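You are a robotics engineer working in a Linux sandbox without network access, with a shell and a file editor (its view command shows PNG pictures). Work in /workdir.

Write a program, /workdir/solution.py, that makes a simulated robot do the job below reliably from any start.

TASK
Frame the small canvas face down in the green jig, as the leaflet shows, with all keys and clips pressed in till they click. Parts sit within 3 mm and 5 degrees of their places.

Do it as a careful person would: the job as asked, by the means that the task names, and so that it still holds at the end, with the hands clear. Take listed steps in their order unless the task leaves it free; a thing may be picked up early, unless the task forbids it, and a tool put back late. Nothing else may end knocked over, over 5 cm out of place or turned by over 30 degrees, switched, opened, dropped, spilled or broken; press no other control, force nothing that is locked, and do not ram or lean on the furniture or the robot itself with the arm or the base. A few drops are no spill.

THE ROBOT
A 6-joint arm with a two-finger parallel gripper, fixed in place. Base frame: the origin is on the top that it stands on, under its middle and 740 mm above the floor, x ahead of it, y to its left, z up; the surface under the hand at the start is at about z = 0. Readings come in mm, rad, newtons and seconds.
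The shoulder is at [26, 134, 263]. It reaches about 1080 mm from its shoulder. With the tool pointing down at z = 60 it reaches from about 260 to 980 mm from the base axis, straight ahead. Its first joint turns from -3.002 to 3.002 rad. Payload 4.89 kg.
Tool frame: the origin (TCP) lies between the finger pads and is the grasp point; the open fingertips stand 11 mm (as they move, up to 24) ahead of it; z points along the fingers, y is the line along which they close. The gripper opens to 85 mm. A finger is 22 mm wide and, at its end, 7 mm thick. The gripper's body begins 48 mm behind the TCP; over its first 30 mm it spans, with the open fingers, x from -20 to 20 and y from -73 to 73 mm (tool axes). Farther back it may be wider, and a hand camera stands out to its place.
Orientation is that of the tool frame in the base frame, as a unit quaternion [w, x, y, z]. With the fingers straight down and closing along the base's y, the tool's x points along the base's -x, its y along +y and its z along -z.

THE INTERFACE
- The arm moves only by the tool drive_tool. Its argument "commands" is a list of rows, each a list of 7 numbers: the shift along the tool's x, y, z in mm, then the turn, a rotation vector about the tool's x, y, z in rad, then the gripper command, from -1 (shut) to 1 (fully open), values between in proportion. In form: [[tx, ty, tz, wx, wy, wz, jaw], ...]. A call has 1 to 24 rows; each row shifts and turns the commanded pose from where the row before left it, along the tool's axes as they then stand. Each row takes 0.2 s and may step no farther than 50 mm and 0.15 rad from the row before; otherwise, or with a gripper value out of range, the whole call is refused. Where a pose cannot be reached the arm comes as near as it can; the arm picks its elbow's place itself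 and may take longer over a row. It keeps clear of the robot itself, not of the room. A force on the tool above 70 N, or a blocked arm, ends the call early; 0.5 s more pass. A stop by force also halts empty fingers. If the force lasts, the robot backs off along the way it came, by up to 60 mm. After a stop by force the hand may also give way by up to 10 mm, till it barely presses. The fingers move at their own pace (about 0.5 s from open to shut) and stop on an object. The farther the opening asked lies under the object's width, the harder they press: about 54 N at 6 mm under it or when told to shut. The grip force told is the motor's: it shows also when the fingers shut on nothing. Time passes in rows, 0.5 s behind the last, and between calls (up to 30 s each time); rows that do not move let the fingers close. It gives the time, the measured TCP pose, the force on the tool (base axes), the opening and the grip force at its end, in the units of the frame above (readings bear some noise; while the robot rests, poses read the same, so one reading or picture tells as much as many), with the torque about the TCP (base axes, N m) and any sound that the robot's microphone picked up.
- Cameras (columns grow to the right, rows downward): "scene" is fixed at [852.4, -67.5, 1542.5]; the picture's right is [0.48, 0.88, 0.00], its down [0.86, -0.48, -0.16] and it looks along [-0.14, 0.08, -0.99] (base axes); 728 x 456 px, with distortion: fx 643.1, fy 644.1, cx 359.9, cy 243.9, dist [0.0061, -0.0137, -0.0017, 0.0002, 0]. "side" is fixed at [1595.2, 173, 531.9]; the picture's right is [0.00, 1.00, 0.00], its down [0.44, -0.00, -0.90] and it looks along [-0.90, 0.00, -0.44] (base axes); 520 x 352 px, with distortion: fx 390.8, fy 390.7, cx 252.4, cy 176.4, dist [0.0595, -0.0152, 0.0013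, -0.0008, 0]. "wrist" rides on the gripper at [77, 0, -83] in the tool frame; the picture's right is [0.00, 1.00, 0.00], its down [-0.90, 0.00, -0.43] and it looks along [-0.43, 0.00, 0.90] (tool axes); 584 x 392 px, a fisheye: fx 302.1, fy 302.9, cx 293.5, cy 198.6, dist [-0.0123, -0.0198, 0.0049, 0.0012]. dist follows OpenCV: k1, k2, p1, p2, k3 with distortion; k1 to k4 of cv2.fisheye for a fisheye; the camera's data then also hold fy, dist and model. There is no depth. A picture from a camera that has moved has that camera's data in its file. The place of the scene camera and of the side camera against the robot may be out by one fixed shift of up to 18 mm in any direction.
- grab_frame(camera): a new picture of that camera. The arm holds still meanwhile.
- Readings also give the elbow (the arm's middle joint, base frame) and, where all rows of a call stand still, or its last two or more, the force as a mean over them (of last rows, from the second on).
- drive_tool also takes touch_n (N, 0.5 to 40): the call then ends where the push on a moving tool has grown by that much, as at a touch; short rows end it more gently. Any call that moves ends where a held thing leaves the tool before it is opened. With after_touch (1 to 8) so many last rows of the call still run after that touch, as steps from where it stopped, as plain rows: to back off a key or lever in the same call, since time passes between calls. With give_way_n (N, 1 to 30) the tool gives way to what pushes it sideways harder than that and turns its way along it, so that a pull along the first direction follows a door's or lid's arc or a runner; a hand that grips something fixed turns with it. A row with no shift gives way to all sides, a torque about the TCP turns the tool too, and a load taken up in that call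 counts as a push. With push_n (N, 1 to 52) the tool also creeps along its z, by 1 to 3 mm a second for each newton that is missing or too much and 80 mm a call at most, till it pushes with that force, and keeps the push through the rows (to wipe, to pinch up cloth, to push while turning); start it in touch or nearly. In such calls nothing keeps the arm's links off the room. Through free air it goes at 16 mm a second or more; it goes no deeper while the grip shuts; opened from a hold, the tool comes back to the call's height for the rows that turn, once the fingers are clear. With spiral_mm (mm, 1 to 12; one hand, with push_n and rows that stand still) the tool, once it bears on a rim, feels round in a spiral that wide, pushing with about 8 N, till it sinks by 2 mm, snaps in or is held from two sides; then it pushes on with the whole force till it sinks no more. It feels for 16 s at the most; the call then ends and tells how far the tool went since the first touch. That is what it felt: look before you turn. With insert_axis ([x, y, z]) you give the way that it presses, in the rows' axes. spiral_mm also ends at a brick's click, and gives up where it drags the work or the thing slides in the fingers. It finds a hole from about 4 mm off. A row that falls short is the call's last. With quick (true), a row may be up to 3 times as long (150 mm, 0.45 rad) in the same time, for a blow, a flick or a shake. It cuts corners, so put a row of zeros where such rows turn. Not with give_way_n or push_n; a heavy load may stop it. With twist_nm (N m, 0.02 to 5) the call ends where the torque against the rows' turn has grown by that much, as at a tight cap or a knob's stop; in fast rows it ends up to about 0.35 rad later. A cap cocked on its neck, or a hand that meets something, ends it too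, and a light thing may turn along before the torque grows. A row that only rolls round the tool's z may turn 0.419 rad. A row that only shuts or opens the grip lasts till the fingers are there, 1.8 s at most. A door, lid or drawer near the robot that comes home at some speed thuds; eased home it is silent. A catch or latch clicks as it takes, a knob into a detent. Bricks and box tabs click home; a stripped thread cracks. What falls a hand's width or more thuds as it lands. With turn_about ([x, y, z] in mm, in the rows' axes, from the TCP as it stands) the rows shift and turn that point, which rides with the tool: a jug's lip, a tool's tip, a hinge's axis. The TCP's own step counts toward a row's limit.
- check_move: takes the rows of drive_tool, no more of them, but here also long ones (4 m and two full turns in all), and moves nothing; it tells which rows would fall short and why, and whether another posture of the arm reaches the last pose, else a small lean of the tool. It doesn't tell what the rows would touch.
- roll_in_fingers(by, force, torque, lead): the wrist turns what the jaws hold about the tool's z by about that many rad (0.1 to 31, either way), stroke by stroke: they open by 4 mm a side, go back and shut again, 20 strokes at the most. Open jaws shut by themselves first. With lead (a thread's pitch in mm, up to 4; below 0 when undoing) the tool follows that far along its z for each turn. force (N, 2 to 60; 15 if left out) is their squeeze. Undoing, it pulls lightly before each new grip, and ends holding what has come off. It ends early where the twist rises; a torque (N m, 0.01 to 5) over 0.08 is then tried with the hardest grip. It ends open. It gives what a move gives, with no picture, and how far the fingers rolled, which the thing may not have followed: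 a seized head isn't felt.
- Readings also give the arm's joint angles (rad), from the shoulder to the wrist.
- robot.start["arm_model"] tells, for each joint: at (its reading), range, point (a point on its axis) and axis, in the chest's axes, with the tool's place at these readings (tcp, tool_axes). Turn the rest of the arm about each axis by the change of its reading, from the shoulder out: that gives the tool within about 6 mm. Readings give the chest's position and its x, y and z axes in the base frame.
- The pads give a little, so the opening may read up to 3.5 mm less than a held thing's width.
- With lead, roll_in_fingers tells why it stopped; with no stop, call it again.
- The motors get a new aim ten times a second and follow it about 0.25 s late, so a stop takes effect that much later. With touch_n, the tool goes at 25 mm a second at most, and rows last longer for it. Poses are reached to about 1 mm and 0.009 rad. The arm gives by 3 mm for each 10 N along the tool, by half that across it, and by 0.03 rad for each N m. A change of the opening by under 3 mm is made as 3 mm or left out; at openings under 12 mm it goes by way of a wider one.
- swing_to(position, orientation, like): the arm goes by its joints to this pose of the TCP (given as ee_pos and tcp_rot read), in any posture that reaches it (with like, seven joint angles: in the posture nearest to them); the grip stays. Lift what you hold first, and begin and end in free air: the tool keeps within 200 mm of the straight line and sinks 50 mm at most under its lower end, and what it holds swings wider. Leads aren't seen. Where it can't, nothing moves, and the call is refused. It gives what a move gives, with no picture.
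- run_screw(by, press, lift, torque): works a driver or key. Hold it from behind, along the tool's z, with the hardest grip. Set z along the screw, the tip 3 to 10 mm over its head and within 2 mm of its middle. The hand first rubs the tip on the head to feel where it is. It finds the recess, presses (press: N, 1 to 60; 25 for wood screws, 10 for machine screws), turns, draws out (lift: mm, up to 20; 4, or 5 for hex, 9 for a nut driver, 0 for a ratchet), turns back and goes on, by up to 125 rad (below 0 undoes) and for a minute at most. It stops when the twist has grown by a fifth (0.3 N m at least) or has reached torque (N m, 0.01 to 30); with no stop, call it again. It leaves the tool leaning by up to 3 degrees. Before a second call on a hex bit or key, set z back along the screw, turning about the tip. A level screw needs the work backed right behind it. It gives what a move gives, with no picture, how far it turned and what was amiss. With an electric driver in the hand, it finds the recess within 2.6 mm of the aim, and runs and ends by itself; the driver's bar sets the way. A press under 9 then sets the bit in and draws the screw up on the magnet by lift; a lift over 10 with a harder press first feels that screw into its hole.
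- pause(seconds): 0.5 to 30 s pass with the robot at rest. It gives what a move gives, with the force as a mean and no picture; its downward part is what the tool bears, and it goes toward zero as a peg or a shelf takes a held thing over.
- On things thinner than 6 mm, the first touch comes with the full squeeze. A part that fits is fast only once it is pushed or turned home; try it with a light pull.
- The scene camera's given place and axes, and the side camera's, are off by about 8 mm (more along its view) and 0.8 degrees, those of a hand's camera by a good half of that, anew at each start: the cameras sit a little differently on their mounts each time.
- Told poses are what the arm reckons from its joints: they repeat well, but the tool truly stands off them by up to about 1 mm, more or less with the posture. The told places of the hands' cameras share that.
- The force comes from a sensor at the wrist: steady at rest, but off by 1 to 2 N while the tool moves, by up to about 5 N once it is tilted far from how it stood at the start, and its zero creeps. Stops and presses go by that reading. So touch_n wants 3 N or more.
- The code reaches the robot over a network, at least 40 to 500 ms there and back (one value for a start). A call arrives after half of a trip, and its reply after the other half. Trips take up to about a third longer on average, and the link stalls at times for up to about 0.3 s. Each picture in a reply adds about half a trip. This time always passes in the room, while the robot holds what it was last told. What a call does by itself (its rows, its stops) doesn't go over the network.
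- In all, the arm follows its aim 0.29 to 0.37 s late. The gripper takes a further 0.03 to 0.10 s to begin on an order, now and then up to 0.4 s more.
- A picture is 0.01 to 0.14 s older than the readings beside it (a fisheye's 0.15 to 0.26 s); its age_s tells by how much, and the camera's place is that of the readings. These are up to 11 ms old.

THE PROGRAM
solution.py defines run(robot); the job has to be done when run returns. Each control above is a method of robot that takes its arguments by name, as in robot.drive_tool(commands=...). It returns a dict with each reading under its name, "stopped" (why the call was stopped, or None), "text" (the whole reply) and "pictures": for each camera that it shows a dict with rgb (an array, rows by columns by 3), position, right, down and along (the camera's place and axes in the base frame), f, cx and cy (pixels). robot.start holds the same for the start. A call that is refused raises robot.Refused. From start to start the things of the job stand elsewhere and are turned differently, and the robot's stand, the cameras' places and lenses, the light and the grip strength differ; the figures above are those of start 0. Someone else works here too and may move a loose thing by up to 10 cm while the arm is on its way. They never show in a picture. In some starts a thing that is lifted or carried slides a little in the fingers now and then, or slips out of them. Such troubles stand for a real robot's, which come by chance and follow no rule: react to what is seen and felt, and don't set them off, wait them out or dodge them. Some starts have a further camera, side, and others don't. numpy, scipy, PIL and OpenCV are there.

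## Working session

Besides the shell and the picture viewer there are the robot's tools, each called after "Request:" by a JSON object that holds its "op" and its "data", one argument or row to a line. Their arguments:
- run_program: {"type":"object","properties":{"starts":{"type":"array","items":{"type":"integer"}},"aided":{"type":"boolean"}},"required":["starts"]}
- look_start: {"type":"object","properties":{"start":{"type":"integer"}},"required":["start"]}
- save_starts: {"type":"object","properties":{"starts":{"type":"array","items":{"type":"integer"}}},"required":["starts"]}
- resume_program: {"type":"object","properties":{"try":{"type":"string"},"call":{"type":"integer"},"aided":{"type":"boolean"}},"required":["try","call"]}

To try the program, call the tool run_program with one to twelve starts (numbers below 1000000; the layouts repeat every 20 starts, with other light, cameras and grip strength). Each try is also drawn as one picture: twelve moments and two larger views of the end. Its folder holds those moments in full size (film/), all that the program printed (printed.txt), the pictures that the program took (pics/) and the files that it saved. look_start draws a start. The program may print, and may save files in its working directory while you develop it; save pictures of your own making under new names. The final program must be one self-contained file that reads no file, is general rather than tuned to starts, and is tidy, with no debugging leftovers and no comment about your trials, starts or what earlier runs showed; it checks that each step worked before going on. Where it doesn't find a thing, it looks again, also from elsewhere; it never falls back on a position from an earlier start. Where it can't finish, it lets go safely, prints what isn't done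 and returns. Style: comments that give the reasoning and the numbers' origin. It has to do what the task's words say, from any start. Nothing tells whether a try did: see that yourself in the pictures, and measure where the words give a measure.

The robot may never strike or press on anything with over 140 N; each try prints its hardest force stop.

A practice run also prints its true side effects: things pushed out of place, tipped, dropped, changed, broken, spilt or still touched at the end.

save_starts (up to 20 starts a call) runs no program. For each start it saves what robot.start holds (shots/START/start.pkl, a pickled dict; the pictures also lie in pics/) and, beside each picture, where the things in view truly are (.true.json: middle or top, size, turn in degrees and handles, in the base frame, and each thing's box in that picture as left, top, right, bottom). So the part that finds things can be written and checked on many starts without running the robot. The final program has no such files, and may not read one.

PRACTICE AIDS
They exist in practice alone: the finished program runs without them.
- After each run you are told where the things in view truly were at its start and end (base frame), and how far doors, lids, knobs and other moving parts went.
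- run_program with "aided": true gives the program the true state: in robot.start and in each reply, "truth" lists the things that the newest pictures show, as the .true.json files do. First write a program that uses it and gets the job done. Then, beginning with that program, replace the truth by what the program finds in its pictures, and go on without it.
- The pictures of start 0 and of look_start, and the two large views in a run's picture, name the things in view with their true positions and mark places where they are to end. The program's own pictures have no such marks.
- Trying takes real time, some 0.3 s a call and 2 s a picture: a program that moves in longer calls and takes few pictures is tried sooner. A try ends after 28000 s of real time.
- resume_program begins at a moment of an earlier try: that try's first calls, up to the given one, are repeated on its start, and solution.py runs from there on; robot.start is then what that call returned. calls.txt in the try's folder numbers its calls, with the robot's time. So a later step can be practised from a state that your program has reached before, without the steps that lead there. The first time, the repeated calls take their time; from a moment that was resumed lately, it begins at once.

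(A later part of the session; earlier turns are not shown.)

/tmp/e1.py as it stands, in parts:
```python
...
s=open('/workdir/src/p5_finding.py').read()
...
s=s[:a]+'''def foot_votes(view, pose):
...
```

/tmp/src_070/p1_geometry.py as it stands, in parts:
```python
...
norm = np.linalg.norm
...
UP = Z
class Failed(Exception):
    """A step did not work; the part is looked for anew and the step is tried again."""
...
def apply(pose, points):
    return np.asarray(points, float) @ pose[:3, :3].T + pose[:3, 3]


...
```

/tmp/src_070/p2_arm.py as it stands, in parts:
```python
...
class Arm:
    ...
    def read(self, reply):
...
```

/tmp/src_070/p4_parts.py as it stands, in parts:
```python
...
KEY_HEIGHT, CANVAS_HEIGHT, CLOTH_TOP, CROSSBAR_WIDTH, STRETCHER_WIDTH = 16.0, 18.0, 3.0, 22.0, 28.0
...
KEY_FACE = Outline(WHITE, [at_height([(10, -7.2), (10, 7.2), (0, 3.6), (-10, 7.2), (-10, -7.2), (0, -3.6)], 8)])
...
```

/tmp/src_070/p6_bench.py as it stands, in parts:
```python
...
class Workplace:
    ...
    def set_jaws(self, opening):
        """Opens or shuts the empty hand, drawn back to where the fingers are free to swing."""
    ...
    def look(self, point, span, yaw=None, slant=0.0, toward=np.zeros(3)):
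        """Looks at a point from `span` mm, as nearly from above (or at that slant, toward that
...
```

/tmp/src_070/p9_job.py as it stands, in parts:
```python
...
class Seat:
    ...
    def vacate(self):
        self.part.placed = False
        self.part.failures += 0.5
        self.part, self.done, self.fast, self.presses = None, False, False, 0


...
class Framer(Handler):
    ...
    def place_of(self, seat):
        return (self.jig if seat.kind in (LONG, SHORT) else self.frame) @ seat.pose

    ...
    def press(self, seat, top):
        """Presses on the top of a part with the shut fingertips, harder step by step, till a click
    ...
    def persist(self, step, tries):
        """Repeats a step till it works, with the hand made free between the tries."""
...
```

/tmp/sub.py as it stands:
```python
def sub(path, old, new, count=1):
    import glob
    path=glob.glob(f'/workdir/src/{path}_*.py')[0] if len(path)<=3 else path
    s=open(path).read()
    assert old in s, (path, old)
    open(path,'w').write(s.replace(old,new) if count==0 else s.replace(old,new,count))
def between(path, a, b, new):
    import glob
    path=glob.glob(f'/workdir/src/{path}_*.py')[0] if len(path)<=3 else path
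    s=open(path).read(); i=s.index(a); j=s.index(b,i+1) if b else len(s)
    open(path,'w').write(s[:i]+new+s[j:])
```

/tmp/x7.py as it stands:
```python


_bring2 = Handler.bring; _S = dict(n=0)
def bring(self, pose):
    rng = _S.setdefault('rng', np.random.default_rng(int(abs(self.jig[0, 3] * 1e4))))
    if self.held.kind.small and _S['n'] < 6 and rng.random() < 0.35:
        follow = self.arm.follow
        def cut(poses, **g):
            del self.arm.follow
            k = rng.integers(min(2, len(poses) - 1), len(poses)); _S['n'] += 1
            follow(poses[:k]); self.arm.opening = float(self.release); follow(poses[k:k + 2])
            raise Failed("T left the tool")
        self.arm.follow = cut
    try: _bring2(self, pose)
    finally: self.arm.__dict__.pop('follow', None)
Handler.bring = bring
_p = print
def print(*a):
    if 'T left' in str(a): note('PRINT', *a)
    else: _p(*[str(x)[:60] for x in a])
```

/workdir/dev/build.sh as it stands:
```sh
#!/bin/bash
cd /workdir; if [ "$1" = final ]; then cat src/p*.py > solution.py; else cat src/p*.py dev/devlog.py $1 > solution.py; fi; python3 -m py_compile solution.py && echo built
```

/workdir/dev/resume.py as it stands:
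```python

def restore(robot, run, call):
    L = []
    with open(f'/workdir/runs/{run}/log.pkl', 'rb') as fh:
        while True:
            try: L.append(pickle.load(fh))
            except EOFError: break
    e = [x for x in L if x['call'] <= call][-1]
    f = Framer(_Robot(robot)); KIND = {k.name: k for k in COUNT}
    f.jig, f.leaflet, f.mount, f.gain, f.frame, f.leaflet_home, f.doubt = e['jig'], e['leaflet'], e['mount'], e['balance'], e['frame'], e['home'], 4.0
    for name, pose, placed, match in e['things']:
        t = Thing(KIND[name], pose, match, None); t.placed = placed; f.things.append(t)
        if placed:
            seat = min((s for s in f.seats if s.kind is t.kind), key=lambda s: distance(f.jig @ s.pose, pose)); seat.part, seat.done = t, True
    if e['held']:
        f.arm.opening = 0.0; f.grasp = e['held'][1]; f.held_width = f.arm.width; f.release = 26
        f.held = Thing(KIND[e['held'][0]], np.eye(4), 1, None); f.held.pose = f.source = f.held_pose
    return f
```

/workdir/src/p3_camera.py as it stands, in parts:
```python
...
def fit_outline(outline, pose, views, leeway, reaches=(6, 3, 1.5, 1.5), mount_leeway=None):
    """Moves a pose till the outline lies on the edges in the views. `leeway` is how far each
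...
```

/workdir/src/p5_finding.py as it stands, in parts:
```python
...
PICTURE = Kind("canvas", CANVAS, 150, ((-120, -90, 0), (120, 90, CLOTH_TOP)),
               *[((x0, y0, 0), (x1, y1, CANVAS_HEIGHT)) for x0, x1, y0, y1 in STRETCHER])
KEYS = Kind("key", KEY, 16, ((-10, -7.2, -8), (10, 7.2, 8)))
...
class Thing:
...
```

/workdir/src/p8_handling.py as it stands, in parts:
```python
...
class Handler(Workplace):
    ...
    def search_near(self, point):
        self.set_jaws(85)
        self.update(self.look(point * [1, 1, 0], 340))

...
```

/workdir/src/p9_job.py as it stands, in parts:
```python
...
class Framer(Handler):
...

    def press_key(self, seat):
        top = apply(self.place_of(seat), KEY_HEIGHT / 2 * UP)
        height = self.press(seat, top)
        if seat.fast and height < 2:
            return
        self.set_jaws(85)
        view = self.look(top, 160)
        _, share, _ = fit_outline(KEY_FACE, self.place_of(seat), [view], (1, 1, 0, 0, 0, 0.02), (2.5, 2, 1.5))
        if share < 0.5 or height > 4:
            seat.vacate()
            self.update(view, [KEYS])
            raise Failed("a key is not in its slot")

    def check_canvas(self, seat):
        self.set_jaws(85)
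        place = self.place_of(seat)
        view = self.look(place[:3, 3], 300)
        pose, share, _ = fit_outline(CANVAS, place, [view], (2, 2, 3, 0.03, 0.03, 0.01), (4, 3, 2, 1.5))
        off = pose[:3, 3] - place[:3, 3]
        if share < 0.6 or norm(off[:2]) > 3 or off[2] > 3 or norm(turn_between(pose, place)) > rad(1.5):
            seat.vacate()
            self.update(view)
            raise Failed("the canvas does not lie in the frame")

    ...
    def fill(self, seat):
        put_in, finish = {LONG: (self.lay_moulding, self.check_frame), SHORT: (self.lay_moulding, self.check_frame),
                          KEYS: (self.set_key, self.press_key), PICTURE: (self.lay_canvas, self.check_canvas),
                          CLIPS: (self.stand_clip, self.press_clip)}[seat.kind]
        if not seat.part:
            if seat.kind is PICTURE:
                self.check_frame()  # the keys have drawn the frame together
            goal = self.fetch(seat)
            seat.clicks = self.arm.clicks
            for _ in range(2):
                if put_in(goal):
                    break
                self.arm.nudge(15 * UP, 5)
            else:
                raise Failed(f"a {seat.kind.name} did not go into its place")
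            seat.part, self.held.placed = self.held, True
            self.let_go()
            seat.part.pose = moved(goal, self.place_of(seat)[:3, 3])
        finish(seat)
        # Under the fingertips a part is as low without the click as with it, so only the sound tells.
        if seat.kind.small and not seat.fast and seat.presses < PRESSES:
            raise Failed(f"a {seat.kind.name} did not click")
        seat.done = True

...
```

Request:
{"op": "run_program", "data": {
  "starts": [0,1,3,5,6,8,10,13,15,18]
}}

```text
start 0: the program ran to its end; ended at 1218 s after 751 calls; force stops 0; side effects: none; picture: runs/072_start0/film.png
truly, at the start (base frame, mm): long frame moulding middle [391.0, -26.0, 12.0], turned 136.0 degrees; short frame moulding middle [298.0, -134.0, 12.0], turned 134.0 degrees; long frame moulding middle [387.0, -135.0, 12.0], turned -46.0 degrees; short frame moulding middle [267.0, -258.0, 12.0], turned -25.0 degrees; small canvas middle [940.0, 392.0, 9.0], turned -121.0 degrees; dovetail key middle [782.0, 244.0, 8.0], turned -44.0 degrees; canvas clip middle [482.0, 278.0, 7.0], turned -42.0 degrees; dovetail key middle [807.0, 645.0, 8.0], turned 75.0 degrees; canvas clip middle [686.0, 357.0, 7.0], turned -128.0 degrees; dovetail key middle [816.0, 212.0, 8.0], turned 86.0 degrees; canvas clip middle [594.0, 388.0, 7.0], turned 110.0 degrees; dovetail key middle [610.0, 496.0, 8.0], turned 46.0 degrees; canvas clip middle [561.0, 464.0, 7.0], turned -150.0 degrees; leaflet middle [310.0, 310.0, 133.0], turned 48.0 degrees; clip holder middle [728.0, 488.0, 8.0], turned 45.0 degrees
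truly, at the end (base frame, mm): long frame moulding middle [524.0, 184.0, 24.0], turned -135.0 degrees; short frame moulding middle [502.0, 15.0, 24.0], turned -45.0 degrees; long frame moulding middle [672.0, 36.0, 24.0], turned 45.0 degrees; short frame moulding middle [693.0, 205.0, 24.0], turned 135.0 degrees; small canvas middle [940.0, 392.0, 9.0], turned -121.0 degrees; dovetail key middle [619.0, 284.0, 28.0], turned -45.0 degrees; canvas clip middle [482.0, 278.0, 7.0], turned -42.0 degrees; dovetail key middle [807.0, 645.0, 8.0], turned 75.0 degrees; canvas clip middle [686.0, 357.0, 7.0], turned -128.0 degrees; dovetail key middle [816.0, 212.0, 8.0], turned 86.0 degrees; canvas clip middle [594.0, 388.0, 7.0], turned 110.0 degrees; dovetail key middle [576.0, -64.0, 29.0], turned -45.0 degrees; canvas clip middle [577.0, 507.0, 7.0], turned 115.0 degrees; leaflet middle [307.0, 311.0, 133.0], turned 47.0 degrees
[c434 p54] trying again: a key cannot be taken where it lies
[c451 p58] trying again: a key cannot be taken where it lies
[c468 p62] trying again: a key cannot be taken where it lies
[c485 p66] trying again: a key cannot be taken where it lies
[c502 p70] trying again: a key cannot be taken where it lies
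[c519 p74] trying again: a key cannot be taken where it lies
[c536 p78] trying again: a key cannot be taken where it lies
[c553 p82] trying again: a key cannot be taken where it lies
[c570 p86] trying again: a key cannot be taken where it lies
[c588 p90] trying again: a key cannot be taken where it lies
[c605 p94] trying again: a key cannot be taken where it lies
[c623 p98] trying again: a key cannot be taken where it lies
[c641 p102] trying again: a key cannot be taken where it lies
[c659 p106] trying again: a key cannot be taken where it lies
[c677 p110] trying again: a key cannot be taken where it lies
[c694 p114] trying again: a key cannot be taken where it lies
[c712 p118] trying again: a key cannot be taken where it lies
[c730 p122] trying again: a key cannot be taken where it lies
[c730 p122] giving up: a key cannot be taken where it lies
[c751 p125] not done: key, key, key, canvas, clip, clip, clip, clip
[c751 p125] robot 1218 s, real 1343 s, cpu 255 s

start 1: the program ran to its end; ended at 2069 s after 1256 calls; force stops 0; side effects: none; picture: runs/072_start1/film.png
truly, at the start (base frame, mm): long frame moulding middle [392.0, -24.0, 12.0], turned 141.0 degrees; short frame moulding middle [331.0, -181.0, 12.0], turned 136.0 degrees; long frame moulding middle [345.0, -98.0, 12.0], turned -42.0 degrees; short frame moulding middle [276.0, -253.0, 12.0], turned -35.0 degrees; small canvas middle [886.0, 344.0, 9.0], turned 44.0 degrees; dovetail key middle [693.0, 319.0, 8.0], turned 103.0 degrees; canvas clip middle [662.0, 358.0, 7.0], turned 154.0 degrees; dovetail key middle [737.0, 271.0, 8.0], turned 137.0 degrees; canvas clip middle [955.0, 524.0, 7.0], turned -43.0 degrees; dovetail key middle [605.0, 370.0, 8.0], turned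 84.0 degrees; canvas clip middle [636.0, 527.0, 7.0], turned -133.0 degrees; dovetail key middle [826.0, 623.0, 8.0], turned 102.0 degrees; canvas clip middle [501.0, 332.0, 7.0], turned -67.0 degrees; leaflet middle [337.0, 370.0, 133.0], turned 45.0 degrees
truly, at the end (base frame, mm): long frame moulding middle [524.0, 184.0, 24.0], turned -135.0 degrees; short frame moulding middle [693.0, 205.0, 24.0], turned 135.0 degrees; long frame moulding middle [672.0, 35.0, 24.0], turned 45.0 degrees; short frame moulding middle [503.0, 14.0, 24.0], turned -45.0 degrees; small canvas middle [597.0, 109.0, 27.0], turned 45.0 degrees; dovetail key middle [577.0, -65.0, 28.0], turned -43.0 degrees; canvas clip middle [687.0, 199.0, 37.0], turned 135.0 degrees; dovetail key middle [772.0, 131.0, 28.0], turned 45.0 degrees; canvas clip middle [509.0, 20.0, 37.0], turned -45.0 degrees; dovetail key middle [619.0, 284.0, 28.0], turned -45.0 degrees; canvas clip middle [530.0, 178.0, 37.0], turned -135.0 degrees; dovetail key middle [424.0, 89.0, 28.0], turned 45.0 degrees; canvas clip middle [666.0, 41.0, 37.0], turned 45.0 degrees; leaflet middle [335.0, 373.0, 133.0], turned 44.0 degrees; clip holder middle [728.0, 488.0, 8.0], turned 45.0 degrees
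[c350 p44] trying again: what seemed to be a key does not look like one
[c1152 p132] trying again: stopped in row 9: the held thing left the tool; the commande
[c1166 p135] trying again: a clip was not where it had been
[c1256 p143] the canvas is framed
[c1256 p143] robot 2068 s, real 2151 s, cpu 205 s

start 3: the program ran to its end; ended at 1936 s after 1145 calls; force stops 0; side effects: none; picture: runs/072_start3/film.png
truly, at the start (base frame, mm): long frame moulding middle [409.0, -15.0, 12.0], turned 137.0 degrees; short frame moulding middle [318.0, -176.0, 12.0], turned 132.0 degrees; long frame moulding middle [323.0, -67.0, 12.0], turned -49.0 degrees; short frame moulding middle [231.0, -244.0, 12.0], turned -58.0 degrees; small canvas middle [865.0, 347.0, 9.0], turned 44.0 degrees; dovetail key middle [492.0, 309.0, 8.0], turned 71.0 degrees; canvas clip middle [455.0, 497.0, 7.0], turned 23.0 degrees; dovetail key middle [551.0, 406.0, 8.0], turned -131.0 degrees; canvas clip middle [796.0, 489.0, 7.0], turned -42.0 degrees; dovetail key middle [684.0, 315.0, 8.0], turned 42.0 degrees; canvas clip middle [612.0, 654.0, 7.0], turned 99.0 degrees; dovetail key middle [837.0, 634.0, 8.0], turned -113.0 degrees; canvas clip middle [927.0, 541.0, 7.0], turned -34.0 degrees; leaflet middle [297.0, 334.0, 133.0], turned 48.0 degrees; proof sheet middle [0.0, 707.0, 160.0], its own corners [[179.0, 738.0, 160.0], [31.0, 886.0, 160.0], [-179.0, 676.0, 160.0], [-31.0, 528.0, 160.0]], 100% lying open
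truly, at the end (base frame, mm): long frame moulding middle [488.0, 219.0, 24.0], turned -135.0 degrees; short frame moulding middle [657.0, 241.0, 24.0], turned 135.0 degrees; long frame moulding middle [637.0, 71.0, 24.0], turned 45.0 degrees; short frame moulding middle [468.0, 50.0, 24.0], turned -45.0 degrees; small canvas middle [563.0, 145.0, 27.0], turned 45.0 degrees; dovetail key middle [737.0, 167.0, 28.0], turned 46.0 degrees; canvas clip middle [473.0, 56.0, 37.0], turned -44.0 degrees; dovetail key middle [584.0, 319.0, 28.0], turned 135.0 degrees; canvas clip middle [495.0, 213.0, 37.0], turned -135.0 degrees; dovetail key middle [542.0, -29.0, 28.0], turned -45.0 degrees; canvas clip middle [631.0, 78.0, 37.0], turned 44.0 degrees; dovetail key middle [388.0, 124.0, 28.0], turned -135.0 degrees; canvas clip middle [651.0, 235.0, 37.0], turned 134.0 degrees; leaflet middle [296.0, 335.0, 133.0], turned 48.0 degrees
[c1145 p125] the canvas is framed
[c1145 p125] robot 1936 s, real 1903 s, cpu 193 s

start 5: the program ran to its end; ended at 1344 s after 845 calls; force stops 0; side effects: none; picture: runs/072_start5/film.png
truly, at the start (base frame, mm): long frame moulding middle [418.0, -32.0, 12.0], turned -43.0 degrees; short frame moulding middle [366.0, -205.0, 12.0], turned 141.0 degrees; long frame moulding middle [402.0, -110.0, 12.0], turned -44.0 degrees; short frame moulding middle [215.0, -228.0, 12.0], turned -40.0 degrees; small canvas middle [917.0, 346.0, 9.0], turned 39.0 degrees; dovetail key middle [494.0, 330.0, 8.0], turned -20.0 degrees; canvas clip middle [762.0, 434.0, 7.0], turned -97.0 degrees; dovetail key middle [715.0, 293.0, 8.0], turned 30.0 degrees; canvas clip middle [597.0, 450.0, 7.0], turned 140.0 degrees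; dovetail key middle [546.0, 588.0, 8.0], turned -75.0 degrees; canvas clip middle [566.0, 529.0, 7.0], turned -126.0 degrees; dovetail key middle [694.0, 334.0, 8.0], turned 135.0 degrees; canvas clip middle [788.0, 644.0, 7.0], turned -57.0 degrees; leaflet middle [337.0, 370.0, 133.0], turned 45.0 degrees; proof sheet middle [35.0, 672.0, 160.0], its own corners [[215.0, 703.0, 160.0], [66.0, 851.0, 160.0], [-144.0, 641.0, 160.0], [5.0, 493.0, 160.0]], 100% lying open
truly, at the end (base frame, mm): long frame moulding middle [672.0, 36.0, 24.0], turned 45.0 degrees; short frame moulding middle [693.0, 205.0, 24.0], turned 135.0 degrees; long frame moulding middle [524.0, 184.0, 24.0], turned -135.0 degrees; short frame moulding middle [503.0, 14.0, 24.0], turned -45.0 degrees; small canvas middle [917.0, 346.0, 9.0], turned 39.0 degrees; dovetail key middle [550.0, 309.0, 7.0], turned -35.0 degrees; canvas clip middle [762.0, 434.0, 7.0], turned -97.0 degrees; dovetail key middle [715.0, 293.0, 8.0], turned 30.0 degrees; canvas clip middle [597.0, 450.0, 7.0], turned 140.0 degrees; dovetail key middle [619.0, 285.0, 29.0], turned -46.0 degrees; canvas clip middle [566.0, 529.0, 7.0], turned -126.0 degrees; dovetail key middle [701.0, 304.0, 7.0], turned 63.0 degrees; canvas clip middle [788.0, 644.0, 7.0], turned -57.0 degrees; leaflet middle [337.0, 370.0, 133.0], turned 45.0 degrees
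[c193 p31] trying again: a long moulding did not go into its place
[c213 p34] trying again: a long moulding was not where it had been
[c555 p73] trying again: a key was not where it had been
[c571 p76] trying again: a key was not where it had been
[c611 p82] trying again: the jaws did not close on a key as they should
[c629 p86] trying again: a key cannot be taken where it lies
[c646 p90] trying again: a key cannot be taken where it lies
[c663 p94] trying again: a key cannot be taken where it lies
[c691 p100] trying again: a key cannot be taken where it lies
[c709 p104] trying again: a key cannot be taken where it lies
[c726 p108] trying again: a key cannot be taken where it lies
[c738 p111] trying again: a key cannot be taken where it lies
[c756 p115] trying again: a key cannot be taken where it lies
[c773 p119] trying again: a key cannot be taken where it lies
[c790 p123] trying again: a key cannot be taken where it lies
[c807 p127] trying again: a key cannot be taken where it lies
[c824 p131] trying again: a key cannot be taken where it lies
[c841 p135] trying again: a key cannot be taken where it lies
[c841 p135] giving up: a key cannot be taken where it lies
[c845 p136] not done: key, key, key, key, canvas, clip, clip, clip, clip
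[c845 p136] robot 1344 s, real 1511 s, cpu 281 s

start 6: the program ran to its end; ended at 1388 s after 935 calls; force stops 0; side effects: none; picture: runs/072_start6/film.png
truly, at the start (base frame, mm): long frame moulding middle [292.0, 162.0, 12.0], turned -178.0 degrees; short frame moulding middle [379.0, 12.0, 12.0], turned -179.0 degrees; long frame moulding middle [339.0, 84.0, 12.0], turned -4.0 degrees; short frame moulding middle [389.0, -88.0, 12.0], turned 17.0 degrees; small canvas middle [430.0, 815.0, 9.0], turned -66.0 degrees; dovetail key middle [512.0, 633.0, 8.0], turned -28.0 degrees; canvas clip middle [434.0, 635.0, 7.0], turned -68.0 degrees; dovetail key middle [331.0, 621.0, 8.0], turned 121.0 degrees; canvas clip middle [237.0, 875.0, 7.0], turned -157.0 degrees; dovetail key middle [20.0, 736.0, 8.0], turned 114.0 degrees; canvas clip middle [141.0, 499.0, 7.0], turned 57.0 degrees; dovetail key middle [241.0, 665.0, 8.0], turned -160.0 degrees; canvas clip middle [267.0, 721.0, 7.0], turned -75.0 degrees
truly, at the end (base frame, mm): long frame moulding middle [241.0, 400.0, 24.0], turned -90.0 degrees; short frame moulding middle [346.0, 535.0, 24.0], turned 180.0 degrees; long frame moulding middle [450.0, 401.0, 24.0], turned 90.0 degrees; short frame moulding middle [346.0, 266.0, 24.0], turned 0.0 degrees; small canvas middle [346.0, 400.0, 27.0], turned -90.0 degrees; dovetail key middle [238.0, 538.0, 28.0], turned 0.0 degrees; canvas clip middle [442.0, 401.0, 37.0], turned 89.0 degrees; dovetail key middle [238.0, 262.0, 28.0], turned 89.0 degrees; canvas clip middle [346.0, 274.0, 37.0], turned 1.0 degrees; dovetail key middle [454.0, 539.0, 28.0], turned 90.0 degrees; canvas clip middle [346.0, 526.0,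 37.0], turned -180.0 degrees; dovetail key middle [454.0, 262.0, 28.0], turned -179.0 degrees; canvas clip middle [250.0, 400.0, 37.0], turned -89.0 degrees; leaflet middle [-24.0, 400.0, 133.0], turned 90.0 degrees; clip holder middle [170.0, 760.0, 8.0], turned 90.0 degrees
[c211 p31] trying again: a short moulding was not where it had been
[c220 p33] trying again: a short moulding was not where it had been
[c935 p99] the canvas is framed
[c935 p99] robot 1388 s, real 1465 s, cpu 136 s

start 8: the program ran to its end; ended at 2312 s after 1170 calls; force stops 0; side effects: frame key1 on the floor; picture: runs/072_start8/film.png
truly, at the start (base frame, mm): long frame moulding middle [458.0, -78.0, 12.0], turned 139.0 degrees; short frame moulding middle [324.0, -170.0, 12.0], turned 135.0 degrees; long frame moulding middle [373.0, -101.0, 12.0], turned -47.0 degrees; short frame moulding middle [258.0, -190.0, 12.0], turned 135.0 degrees; small canvas middle [949.0, 349.0, 9.0], turned -134.0 degrees; dovetail key middle [564.0, 381.0, 8.0], turned -139.0 degrees; canvas clip middle [840.0, 450.0, 7.0], turned -178.0 degrees; dovetail key middle [848.0, 92.0, 8.0], turned 33.0 degrees; canvas clip middle [568.0, 531.0, 7.0], turned 95.0 degrees; dovetail key middle [852.0, 221.0, 8.0], turned -155.0 degrees; canvas clip middle [699.0, 353.0, 7.0], turned -19.0 degrees; dovetail key middle [870.0, 568.0, 8.0], turned 118.0 degrees; canvas clip middle [636.0, 612.0, 7.0], turned -162.0 degrees; leaflet middle [315.0, 259.0, 133.0], turned 49.0 degrees; clip holder middle [728.0, 488.0, 8.0], turned 45.0 degrees
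truly, at the end (base frame, mm): long frame moulding middle [524.0, 184.0, 24.0], turned -135.0 degrees; short frame moulding middle [693.0, 205.0, 24.0], turned 135.0 degrees; long frame moulding middle [672.0, 36.0, 24.0], turned 45.0 degrees; short frame moulding middle [502.0, 15.0, 24.0], turned -45.0 degrees; small canvas middle [949.0, 349.0, 9.0], turned -134.0 degrees; dovetail key middle [619.0, 284.0, 28.0], turned 135.0 degrees; canvas clip middle [840.0, 450.0, 7.0], turned -178.0 degrees; dovetail key middle [421.0, -157.0, -733.0], turned 89.0 degrees; canvas clip middle [568.0, 531.0, 7.0], turned 95.0 degrees; dovetail key middle [576.0, -64.0, 28.0], turned 134.0 degrees; canvas clip middle [699.0, 353.0, 7.0], turned -19.0 degrees; dovetail key middle [772.0, 131.0, 28.0], turned 45.0 degrees; canvas clip middle [636.0, 612.0, 7.0], turned -162.0 degrees; leaflet middle [315.0, 260.0, 133.0], turned 49.0 degrees
[c736 p101] trying again: no key is to be found
[c867 p133] trying again: no key is to be found
[c973 p159] trying again: a key was not where it had been
[c977 p160] trying again: a key was not where it had been
[c981 p161] trying again: a key was not where it had been
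[c985 p162] trying again: a key was not where it had been
[c989 p163] trying again: a key was not where it had been
[c993 p164] trying again: a key was not where it had been
[c1001 p166] trying again: a key was not where it had been
[c1005 p167] trying again: a key was not where it had been
[c1009 p168] trying again: a key was not where it had been
[c1013 p169] trying again: a key was not where it had been
[c1017 p170] trying again: a key was not where it had been
[c1021 p171] trying again: a key was not where it had been
[c1050 p178] trying again: a key was not where it had been
[c1054 p179] trying again: a key was not where it had been
[c1124 p196] trying again: a key was not where it had been
[c1128 p197] trying again: a key was not where it had been
[c1144 p201] trying again: a key was not where it had been
[c1148 p202] trying again: a key was not where it had been
[c1148 p202] giving up: a key was not where it had been
[c1170 p205] not done: key, canvas, clip, clip, clip, clip
[c1170 p205] robot 2311 s, real 2370 s, cpu 430 s

start 10: the program ran to its end; ended at 1583 s after 1134 calls; force stops 0; side effects: none; picture: runs/072_start10/film.png
truly, at the start (base frame, mm): long frame moulding middle [369.0, 240.0, 12.0], turned 51.0 degrees; short frame moulding middle [289.0, -138.0, 12.0], turned 133.0 degrees; long frame moulding middle [310.0, -18.0, 12.0], turned -57.0 degrees; short frame moulding middle [249.0, -217.0, 12.0], turned -41.0 degrees; small canvas middle [870.0, 380.0, 9.0], turned -132.0 degrees; dovetail key middle [774.0, 237.0, 8.0], turned -179.0 degrees; canvas clip middle [861.0, 606.0, 7.0], turned -4.0 degrees; dovetail key middle [502.0, 388.0, 8.0], turned -122.0 degrees; canvas clip middle [705.0, 640.0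, 7.0], turned -41.0 degrees; dovetail key middle [759.0, 499.0, 8.0], turned 124.0 degrees; canvas clip middle [675.0, 396.0, 7.0], turned -92.0 degrees; dovetail key middle [550.0, 493.0, 8.0], turned -57.0 degrees; canvas clip middle [734.0, 440.0, 7.0], turned -138.0 degrees; proof sheet middle [0.0, 707.0, 160.0], its own corners [[179.0, 738.0, 160.0], [31.0, 886.0, 160.0], [-179.0, 676.0, 160.0], [-31.0, 528.0, 160.0]], 100% lying open; leaflet middle [280.0, 373.0, 133.0], turned 44.0 degrees
truly, at the end (base frame, mm): long frame moulding middle [636.0, 72.0, 24.0], turned 45.0 degrees; short frame moulding middle [468.0, 50.0, 24.0], turned -45.0 degrees; long frame moulding middle [488.0, 219.0, 24.0], turned -135.0 degrees; short frame moulding middle [657.0, 241.0, 24.0], turned 135.0 degrees; small canvas middle [562.0, 146.0, 27.0], turned -135.0 degrees; dovetail key middle [389.0, 124.0, 28.0], turned 45.0 degrees; canvas clip middle [474.0, 56.0, 37.0], turned -45.0 degrees; dovetail key middle [583.0, 320.0, 28.0], turned 135.0 degrees; canvas clip middle [651.0, 235.0, 37.0], turned 137.0 degrees; dovetail key middle [736.0, 167.0, 28.0], turned 46.0 degrees; canvas clip middle [495.0, 213.0, 37.0], turned -134.0 degrees; dovetail key middle [542.0, -29.0, 28.0], turned 135.0 degrees; canvas clip middle [630.0, 78.0, 37.0], turned 44.0 degrees; leaflet middle [280.0, 373.0, 133.0], turned 44.0 degrees; clip holder middle [693.0, 523.0, 8.0], turned 45.0 degrees
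[c165 p29] trying again: stopped in row 7: the held thing left the tool; the commande
[c347 p51] trying again: a key was not where it had been
[c1134 p129] the canvas is framed
[c1134 p129] robot 1582 s, real 1632 s, cpu 179 s

start 13: the program ran to its end; ended at 2137 s after 1318 calls; force stops 0; side effects: none; picture: runs/072_start13/film.png
truly, at the start (base frame, mm): long frame moulding middle [462.0, -79.0, 12.0], turned 131.0 degrees; short frame moulding middle [351.0, -198.0, 12.0], turned 132.0 degrees; long frame moulding middle [398.0, -130.0, 12.0], turned -45.0 degrees; short frame moulding middle [271.0, -259.0, 12.0], turned 130.0 degrees; small canvas middle [867.0, 304.0, 9.0], turned -42.0 degrees; dovetail key middle [686.0, 369.0, 8.0], turned 55.0 degrees; canvas clip middle [636.0, 651.0, 7.0], turned 11.0 degrees; dovetail key middle [666.0, 535.0, 8.0], turned 84.0 degrees; canvas clip middle [559.0, 305.0, 7.0], turned -41.0 degrees; dovetail key middle [970.0, 490.0, 8.0], turned 59.0 degrees; canvas clip middle [613.0, 479.0, 7.0], turned -46.0 degrees; dovetail key middle [879.0, 529.0, 8.0], turned 126.0 degrees; canvas clip middle [599.0, 350.0, 7.0], turned -172.0 degrees; leaflet middle [373.0, 331.0, 133.0], turned 46.0 degrees
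truly, at the end (base frame, mm): long frame moulding middle [524.0, 184.0, 24.0], turned -135.0 degrees; short frame moulding middle [503.0, 16.0, 24.0], turned -45.0 degrees; long frame moulding middle [672.0, 37.0, 24.0], turned 45.0 degrees; short frame moulding middle [693.0, 206.0, 24.0], turned 135.0 degrees; small canvas middle [598.0, 110.0, 27.0], turned -135.0 degrees; dovetail key middle [619.0, 284.0, 28.0], turned -45.0 degrees; canvas clip middle [687.0, 199.0, 37.0], turned 136.0 degrees; dovetail key middle [577.0, -63.0, 28.0], turned -45.0 degrees; canvas clip middle [530.0, 178.0, 37.0], turned -135.0 degrees; dovetail key middle [423.0, 89.0, 28.0], turned 45.0 degrees; canvas clip middle [666.0, 43.0, 37.0], turned 44.0 degrees; dovetail key middle [771.0, 132.0, 28.0], turned 45.0 degrees; canvas clip middle [508.0, 22.0, 37.0], turned -44.0 degrees; leaflet middle [370.0, 333.0, 133.0], turned 46.0 degrees
[c164 p27] trying again: a short moulding was not where it had been
[c1318 p138] the canvas is framed
[c1318 p138] robot 2137 s, real 2090 s, cpu 186 s

start 15: the program ran to its end; ended at 1561 s after 1039 calls; force stops 0; side effects: none; picture: runs/072_start15/film.png
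truly, at the start (base frame, mm): long frame moulding middle [397.0, -14.0, 12.0], turned 129.0 degrees; short frame moulding middle [335.0, -175.0, 12.0], turned 127.0 degrees; long frame moulding middle [404.0, -133.0, 12.0], turned -46.0 degrees; short frame moulding middle [259.0, -264.0, 12.0], turned -28.0 degrees; small canvas middle [913.0, 327.0, 9.0], turned 39.0 degrees; dovetail key middle [809.0, 464.0, 8.0], turned 96.0 degrees; canvas clip middle [569.0, 348.0, 7.0], turned -99.0 degrees; dovetail key middle [879.0, 576.0, 8.0], turned 123.0 degrees; canvas clip middle [789.0, 221.0, 7.0], turned -120.0 degrees; dovetail key middle [850.0, 144.0, 8.0], turned -17.0 degrees; canvas clip middle [581.0, 575.0, 7.0], turned -160.0 degrees; dovetail key middle [585.0, 451.0, 8.0], turned -129.0 degrees; canvas clip middle [502.0, 301.0, 7.0], turned 24.0 degrees; leaflet middle [298.0, 316.0, 133.0], turned 45.0 degrees; clip holder middle [728.0, 488.0, 8.0], turned 45.0 degrees
truly, at the end (base frame, mm): long frame moulding middle [671.0, 36.0, 24.0], turned 45.0 degrees; short frame moulding middle [693.0, 205.0, 24.0], turned 135.0 degrees; long frame moulding middle [523.0, 184.0, 24.0], turned -135.0 degrees; short frame moulding middle [502.0, 14.0, 24.0], turned -45.0 degrees; small canvas middle [598.0, 110.0, 27.0], turned -135.0 degrees; dovetail key middle [771.0, 131.0, 28.0], turned 45.0 degrees; canvas clip middle [687.0, 199.0, 37.0], turned 134.0 degrees; dovetail key middle [423.0, 89.0, 28.0], turned 45.0 degrees; canvas clip middle [529.0, 178.0, 37.0], turned -135.0 degrees; dovetail key middle [576.0, -65.0, 28.0], turned -45.0 degrees; canvas clip middle [508.0, 20.0, 37.0], turned -43.0 degrees; dovetail key middle [619.0, 284.0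, 28.0], turned 135.0 degrees; canvas clip middle [665.0, 42.0, 37.0], turned 45.0 degrees; leaflet middle [296.0, 316.0, 133.0], turned 45.0 degrees
[c103 p21] trying again: a long moulding was not where it had been
[c126 p23] trying again: stopped in row 11: the held thing left the tool; the command
[c729 p82] trying again: stopped in row 13: the held thing left the tool; the command
[c1039 p108] the canvas is framed
[c1039 p108] robot 1561 s, real 1610 s, cpu 131 s

start 18: the program ran to its end; ended at 1942 s after 1268 calls; force stops 0; side effects: none; picture: runs/072_start18/film.png
truly, at the start (base frame, mm): long frame moulding middle [369.0, -65.0, 12.0], turned 127.0 degrees; short frame moulding middle [263.0, -192.0, 12.0], turned 133.0 degrees; long frame moulding middle [344.0, -169.0, 12.0], turned -44.0 degrees; short frame moulding middle [238.0, -271.0, 12.0], turned -50.0 degrees; small canvas middle [840.0, 291.0, 9.0], turned -124.0 degrees; dovetail key middle [518.0, 257.0, 8.0], turned 93.0 degrees; canvas clip middle [904.0, 519.0, 7.0], turned -160.0 degrees; dovetail key middle [525.0, 456.0, 8.0], turned -113.0 degrees; canvas clip middle [507.0, 311.0, 7.0], turned -35.0 degrees; dovetail key middle [646.0, 319.0, 8.0], turned 116.0 degrees; canvas clip middle [947.0, 466.0, 7.0], turned -106.0 degrees; dovetail key middle [486.0, 397.0, 8.0], turned 169.0 degrees; canvas clip middle [706.0, 610.0, 7.0], turned 21.0 degrees; leaflet middle [309.0, 259.0, 133.0], turned 47.0 degrees; proof sheet middle [0.0, 636.0, 160.0], its own corners [[179.0, 667.0, 160.0], [31.0, 816.0, 160.0], [-179.0, 606.0, 160.0], [-31.0, 457.0, 160.0]], 100% lying open
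truly, at the end (base frame, mm): long frame moulding middle [488.0, 149.0, 24.0], turned -135.0 degrees; short frame moulding middle [468.0, -21.0, 24.0], turned -45.0 degrees; long frame moulding middle [637.0, 1.0, 24.0], turned 45.0 degrees; short frame moulding middle [658.0, 170.0, 24.0], turned 135.0 degrees; small canvas middle [562.0, 74.0, 27.0], turned -135.0 degrees; dovetail key middle [389.0, 53.0, 28.0], turned 45.0 degrees; canvas clip middle [631.0, 7.0, 37.0], turned 45.0 degrees; dovetail key middle [542.0, -99.0, 28.0], turned -47.0 degrees; canvas clip middle [494.0, 142.0, 37.0], turned -136.0 degrees; dovetail key middle [584.0, 249.0, 28.0], turned -45.0 degrees; canvas clip middle [652.0, 164.0, 37.0], turned 135.0 degrees; dovetail key middle [736.0, 96.0, 28.0], turned -135.0 degrees; canvas clip middle [474.0, -15.0, 37.0], turned -46.0 degrees; leaflet middle [307.0, 261.0, 133.0], turned 47.0 degrees; clip holder middle [693.0, 453.0, 8.0], turned 45.0 degrees
[c959 p114] trying again: a clip was not where it had been
[c1268 p139] the canvas is framed
[c1268 p139] robot 1941 s, real 1887 s, cpu 168 s
```

```bash
cd /workdir; grep -v "fit fit_freely" runs/072_start0/trace.txt | awk '$1>=385 && $1<=452' | cut -c1-150 | head -24; echo; grep -v " fit " runs/072_start5/trace.txt | awk '$1>=480 && $1<=646' | cut -c1-150 | head -40; echo;  grep -v " fit " runs/072_start8/trace.txt | grep -B3 -A1 "T left" | cut -c1-150; grep -n "def glide" -A22 src/p*
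```

```text
 393    575 p48    foot True [1, 1] [0. 0. 1.]
 393    575 p48   take <key [-105. -100.   44.] m0.99 f0> <g o32 w0.95>
 399    581 p49     fit take 0.96 [0.  0.2 0.  0.  0.  0.2]
 399    581 p49     fit take 0.98 [-0.  -0.1  0.   0.   0.  -0.1]
 399    581 p49    close_on <key [-105.  -99.   44.] m0.99 f0> <g o32 w0.95>
 407    590 p49     =  [-105.5  -99.4   44. ]/-37.3 F [-0.95  1.36  0.8 ] M [-0.17 -0.1   0.  ] w 20.1
 410    592 p49  PRINT trying again: T left the tool
 410    592 p49  recover T left
 411    594 p49   search_near 
 416    598 p50  fill <seat key [-138. -108.]>
 424    608 p52    fit size_up 0.77 [-0.   0.2  0.   0.   0.   0.3]
 424    608 p52   stands_on_foot <key [-139. -108.   30.] m0.88 f0>
 434    628 p54    foot True [1, 1] [-0.01 -0.03  1.  ]
 434    628 p54   make_way <key [-139. -108.   30.] m0.88 f0> <seat key [-138. -108.]>
 434    628 p54  PRINT trying again: a key cannot be taken where it lies
 434    628 p54  recover a key 
 434    628 p54  fill <seat key [-138. -108.]>
 442    638 p56    fit size_up 0.44 [-0.   0.   0.   0.   0.   0.3]
 442    638 p56   stands_on_foot <key [-138. -107.   29.] m0.87 f1.0>
 451    657 p58    foot True [-1, -1] [-0.   -0.03  1.  ]
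 451    657 p58   make_way <key [-138. -107.   29.] m0.87 f1.0> <seat key [-138. -108.]>
 451    657 p58  PRINT trying again: a key cannot be taken where it lies
 451    657 p58  recover a key 
 451    657 p58  fill <seat key [-138. -108.]>

 483    693 p64    close_on <key [340. 301.   8.] m0.99 f0> <g o32 w0.95>
 495    706 p64     =  [339.9 300.8   8. ]/-45.4 F [ 0.34 -0.53  0.44] M [0.04 0.03 0.01] w 20.0
 498    709 p64  PRINT trying again: T left the tool
 498    709 p64  recover T left
 499    710 p64   search_near 
 504    714 p65  fill <seat key [138. 108.]>
 508    722 p66   stands_on_foot <key [291. 229.   8.] m0.99 f0>
 518    744 p68    foot True [1, 1] [0. 0. 1.]
 518    744 p68   take <key [291. 229.   8.] m0.99 f0> <g o32 w0.73>
 523    750 p69    close_on <key [291. 229.   8.] m0.99 f0> <g o32 w0.73>
 531    759 p69     =  [291.5 229.    8. ]/-45.0 F [ 0.28 -0.32  0.65] M [0.04 0.02 0.  ] w 20.0
 534    763 p69  PRINT trying again: T left the tool
 534    763 p69  recover T left
 535    764 p69   search_near 
 540    768 p70  fill <seat key [138. 108.]>
 544    776 p71   stands_on_foot <key [139. 109.  44.] m0.92 f0>
 549    786 p72    foot False [-2] [-0.  0. -1.]
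 549    786 p72   take <key [139. 109.  44.] m0.92 f0> <g o32 w0.70>
 555    796 p73  PRINT trying again: a key was not where it had been
 555    796 p73  recover a key 
 555    796 p73  fill <seat key [138. 108.]>
 559    800 p74   stands_on_foot <key [139. 109.  44.] m0.91 f0.3>
 565    812 p75    foot False [-2] [-0.  0. -1.]
 565    812 p75   take <key [139. 109.  44.] m0.91 f0.3> <g o32 w0.40>
 571    823 p76  PRINT trying again: a key was not where it had been
 571    823 p76  recover a key 
 571    823 p76  fill <seat key [138. 108.]>
 575    827 p77   stands_on_foot <key [139. 109.  44.] m0.92 f0.6>
 595    862 p81    foot False [0, 0, 0, 1] [0. 0. 1.]
 595    862 p81   take <key [139. 109.  44.] m0.92 f0.6> <g o32 w1.55>
 601    876 p82    close_on <key [139. 109.  44.] m0.92 f0.6> <g o32 w1.55>
 611    888 p82  PRINT trying again: the jaws did not close on a key as they should
 611    888 p82  recover the ja
 611    888 p82  fill <seat key [138. 108.]>
 619    900 p84   stands_on_foot <key [139. 109.  29.] m0.92 f1.6>
 629    921 p86    foot True [-1, -1] [0.03 0.02 1.  ]
 629    921 p86   make_way <key [139. 109.  29.] m0.92 f1.6> <seat key [138. 108.]>
 629    921 p86  PRINT trying again: a key cannot be taken where it lies
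 629    921 p86  recover a key 
 629    921 p86  fill <seat key [138. 108.]>

 355    680 p41   take <key [ 259. -101.    8.] m0.99 f0> <g o32 w0.52>
 361    692 p42    close_on <key [ 258. -101.    8.] m0.99 f0> <g o32 w0.52>
 373    710 p42     =  [ 258.  -101.2    8. ]/25.0 F [ 0.25  0.96 -0.17] M [-0.18  0.07 -0.08] w 20.1
 376    714 p42  PRINT trying again: T left the tool
 376    714 p42  recover T left
 377    715 p42   search_near 
--
 396    750 p46   take <key [ 165. -190.    8.] m0.99 f0> <g o32 w0.86>
 402    760 p47    close_on <key [ 165. -190.    8.] m0.99 f0> <g o32 w0.86>
 411    774 p47     =  [ 164.5 -189.8    8. ]/33.6 F [ 0.   -0.03 -0.01] M [ 0.   -0.01 -0.02] w 20.1
 414    780 p47  PRINT trying again: T left the tool
 414    780 p47  recover T left
 415    782 p47     > thud, thud, thud  [624.4 -56.  105.1] [ 0.7  0.2 -0.8]
src/p2_arm.py:76:def glide(a, b, hanging, step, angle):
src/p2_arm.py-77-    """Rows from a to b by the joints, which sends the wrist round the way that its range
src/p2_arm.py-78-    allows. The lowest of the `hanging` points (tool frame) goes from height to height evenly."""
src/p2_arm.py-79-    ends = posture(np.array([a, b]))[0]
src/p2_arm.py-80-    heights = [apply(pose, hanging)[:, 2].min() for pose in (a, b)]
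src/p2_arm.py-81-
src/p2_arm.py-82-    def poses(t):
src/p2_arm.py-83-        way = tool_poses(ends[0] + t[:, None] * (ends[1] - ends[0]))
src/p2_arm.py-84-        way[:, 2, 3] = np.interp(t, [0, 1], heights) - (way[:, 2, :3] @ hanging.T).min(1)
src/p2_arm.py-85-        return way
src/p2_arm.py-86-
src/p2_arm.py-87-    t = np.linspace(0, 1, 41)
src/p2_arm.py-88-    steps = inv(poses(t[:-1])) @ poses(t[1:])
src/p2_arm.py-89-    turns = Rotation.from_matrix(steps[:, :3, :3]).magnitude()
src/p2_arm.py-90-    rows = np.r_[0, np.cumsum(np.maximum(norm(steps[:, :3, 3], axis=1) / step, turns / angle) + 1e-6)]
src/p2_arm.py-91-    return poses(np.interp(np.linspace(0, rows[-1], math.ceil(rows[-1]) + 1)[1:], rows, t))
src/p2_arm.py-92-
src/p2_arm.py-93-
src/p2_arm.py-94-def in_range(joints):
src/p2_arm.py-95-    """Swung to the left, the elbow may not go back: the robot's mast stands there."""
src/p2_arm.py-96-    at_mast = (joints[:, 0] > 0.42) & (joints[:, 1] < np.interp(joints[:, 0], [0.9, 1.5], [-0.22, -0.08]))
src/p2_arm.py-97-    return np.all((joints > JOINT_LOW) & (joints < JOINT_HIGH), 1) & ~at_mast
src/p2_arm.py-98-
```

```bash
cd /workdir; cat > /tmp/e3.py <<'EOF'
exec(open('/tmp/sub.py').read())
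between('p9','    def press_key(self, seat):','    def check_canvas','''    def key_in_slot(self, seat):
        """The look is aslant, so that a key that stands on top of the frame does not pass."""
        self.set_jaws(85)
        place = self.place_of(seat)
        view = self.look(apply(place, KEY_HEIGHT / 2 * UP), 160, slant=0.3)
        return fit_outline(KEY_FACE, place, [view], (1, 1, 0, 0, 0, 0.02), (2.5, 2, 1.5))[1] > 0.5

    def accept_fallen_key(self, seat):
        """A key that has dropped right into a slot cannot be taken again, but it can be pressed."""
        key = Thing(KEYS, self.place_of(seat), 1.0, None)
        self.things = [t for t in self.things if t.kind is not KEYS or norm((t.point - key.point)[:2]) > 12] + [key]
        seat.part, key.placed, seat.clicks = key, True, self.arm.clicks

    def press_key(self, seat):
        top = apply(self.place_of(seat), KEY_HEIGHT / 2 * UP)
        height = self.press(seat, top)
        if height > 4 or not (seat.fast and height < 2 or self.key_in_slot(seat)):
            seat.vacate()
            self.tumbled = True
            self.search_near(top)
            raise Failed("a key is not in its slot")

''')
sub('p9','''        if not seat.part:
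            if seat.kind is PICTURE:''','''        if not seat.part and seat.kind is KEYS and self.tumbled and self.key_in_slot(seat):
            self.accept_fallen_key(seat)
        if not seat.part:
            if seat.kind is PICTURE:''')
EOF
python3 /tmp/e3.py; cat dev/resume.py > /tmp/x8.py; cat >> /tmp/x8.py <<'EOF'

def run(robot):
    p = np.array(robot.start['ee_pos'])
    f = restore(robot, *RUN); f.tumbled = True
    f.seats = f.seats[:8]
    f.search_near(f.arm.pose[:3, 3])
    for _ in range(2):
        f.persist(f.next_part, 6)
        builtins.print([(s.done, s.fast) for s in f.seats[4:]])
EOF
echo "RUN=('072_start0',416)" >> /tmp/x8.py; dev/build.sh /tmp/x8.py; awk 'length>120' src/*
```

```text
built
```

Request:
{"op": "resume_program", "data": {
  "try": "072_start0",
  "call": 416
}}

```text
start 0: the program ran to its end; ended at 685 s after 75 calls; force stops 0; side effects: none; picture: runs/073_start0/film.png
truly, at the start (base frame, mm): long frame moulding middle [391.0, -26.0, 12.0], turned 136.0 degrees; short frame moulding middle [298.0, -134.0, 12.0], turned 134.0 degrees; long frame moulding middle [387.0, -135.0, 12.0], turned -46.0 degrees; short frame moulding middle [267.0, -258.0, 12.0], turned -25.0 degrees; small canvas middle [940.0, 392.0, 9.0], turned -121.0 degrees; dovetail key middle [782.0, 244.0, 8.0], turned -44.0 degrees; canvas clip middle [482.0, 278.0, 7.0], turned -42.0 degrees; dovetail key middle [807.0, 645.0, 8.0], turned 75.0 degrees; canvas clip middle [686.0, 357.0, 7.0], turned -128.0 degrees; dovetail key middle [816.0, 212.0, 8.0], turned 86.0 degrees; canvas clip middle [594.0, 388.0, 7.0], turned 110.0 degrees; dovetail key middle [610.0, 496.0, 8.0], turned 46.0 degrees; canvas clip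 middle [561.0, 464.0, 7.0], turned -150.0 degrees; leaflet middle [310.0, 310.0, 133.0], turned 48.0 degrees; clip holder middle [728.0, 488.0, 8.0], turned 45.0 degrees
truly, at the end (base frame, mm): long frame moulding middle [524.0, 184.0, 24.0], turned -135.0 degrees; short frame moulding middle [502.0, 15.0, 24.0], turned -45.0 degrees; long frame moulding middle [672.0, 36.0, 24.0], turned 45.0 degrees; short frame moulding middle [693.0, 205.0, 24.0], turned 135.0 degrees; small canvas middle [940.0, 392.0, 9.0], turned -121.0 degrees; dovetail key middle [619.0, 284.0, 28.0], turned -45.0 degrees; canvas clip middle [482.0, 278.0, 7.0], turned -42.0 degrees; dovetail key middle [807.0, 645.0, 8.0], turned 75.0 degrees; canvas clip middle [686.0, 357.0, 7.0], turned -128.0 degrees; dovetail key middle [772.0, 131.0, 28.0], turned 46.0 degrees; canvas clip middle [594.0, 388.0, 7.0], turned 110.0 degrees; dovetail key middle [576.0, -64.0, 28.0], turned -45.0 degrees; canvas clip middle [577.0, 507.0, 7.0], turned 115.0 degrees; clip holder middle [728.0, 488.0, 8.0], turned 45.0 degrees
[(True, False), (True, True), (False, False), (False, False)]
[(True, False), (True, True), (True, True), (False, False)]
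```

```bash
cd /workdir; rm -rf /tmp/src_074; cp -r src /tmp/src_074; dev/build.sh /tmp/x7.py
```

```text
built
```

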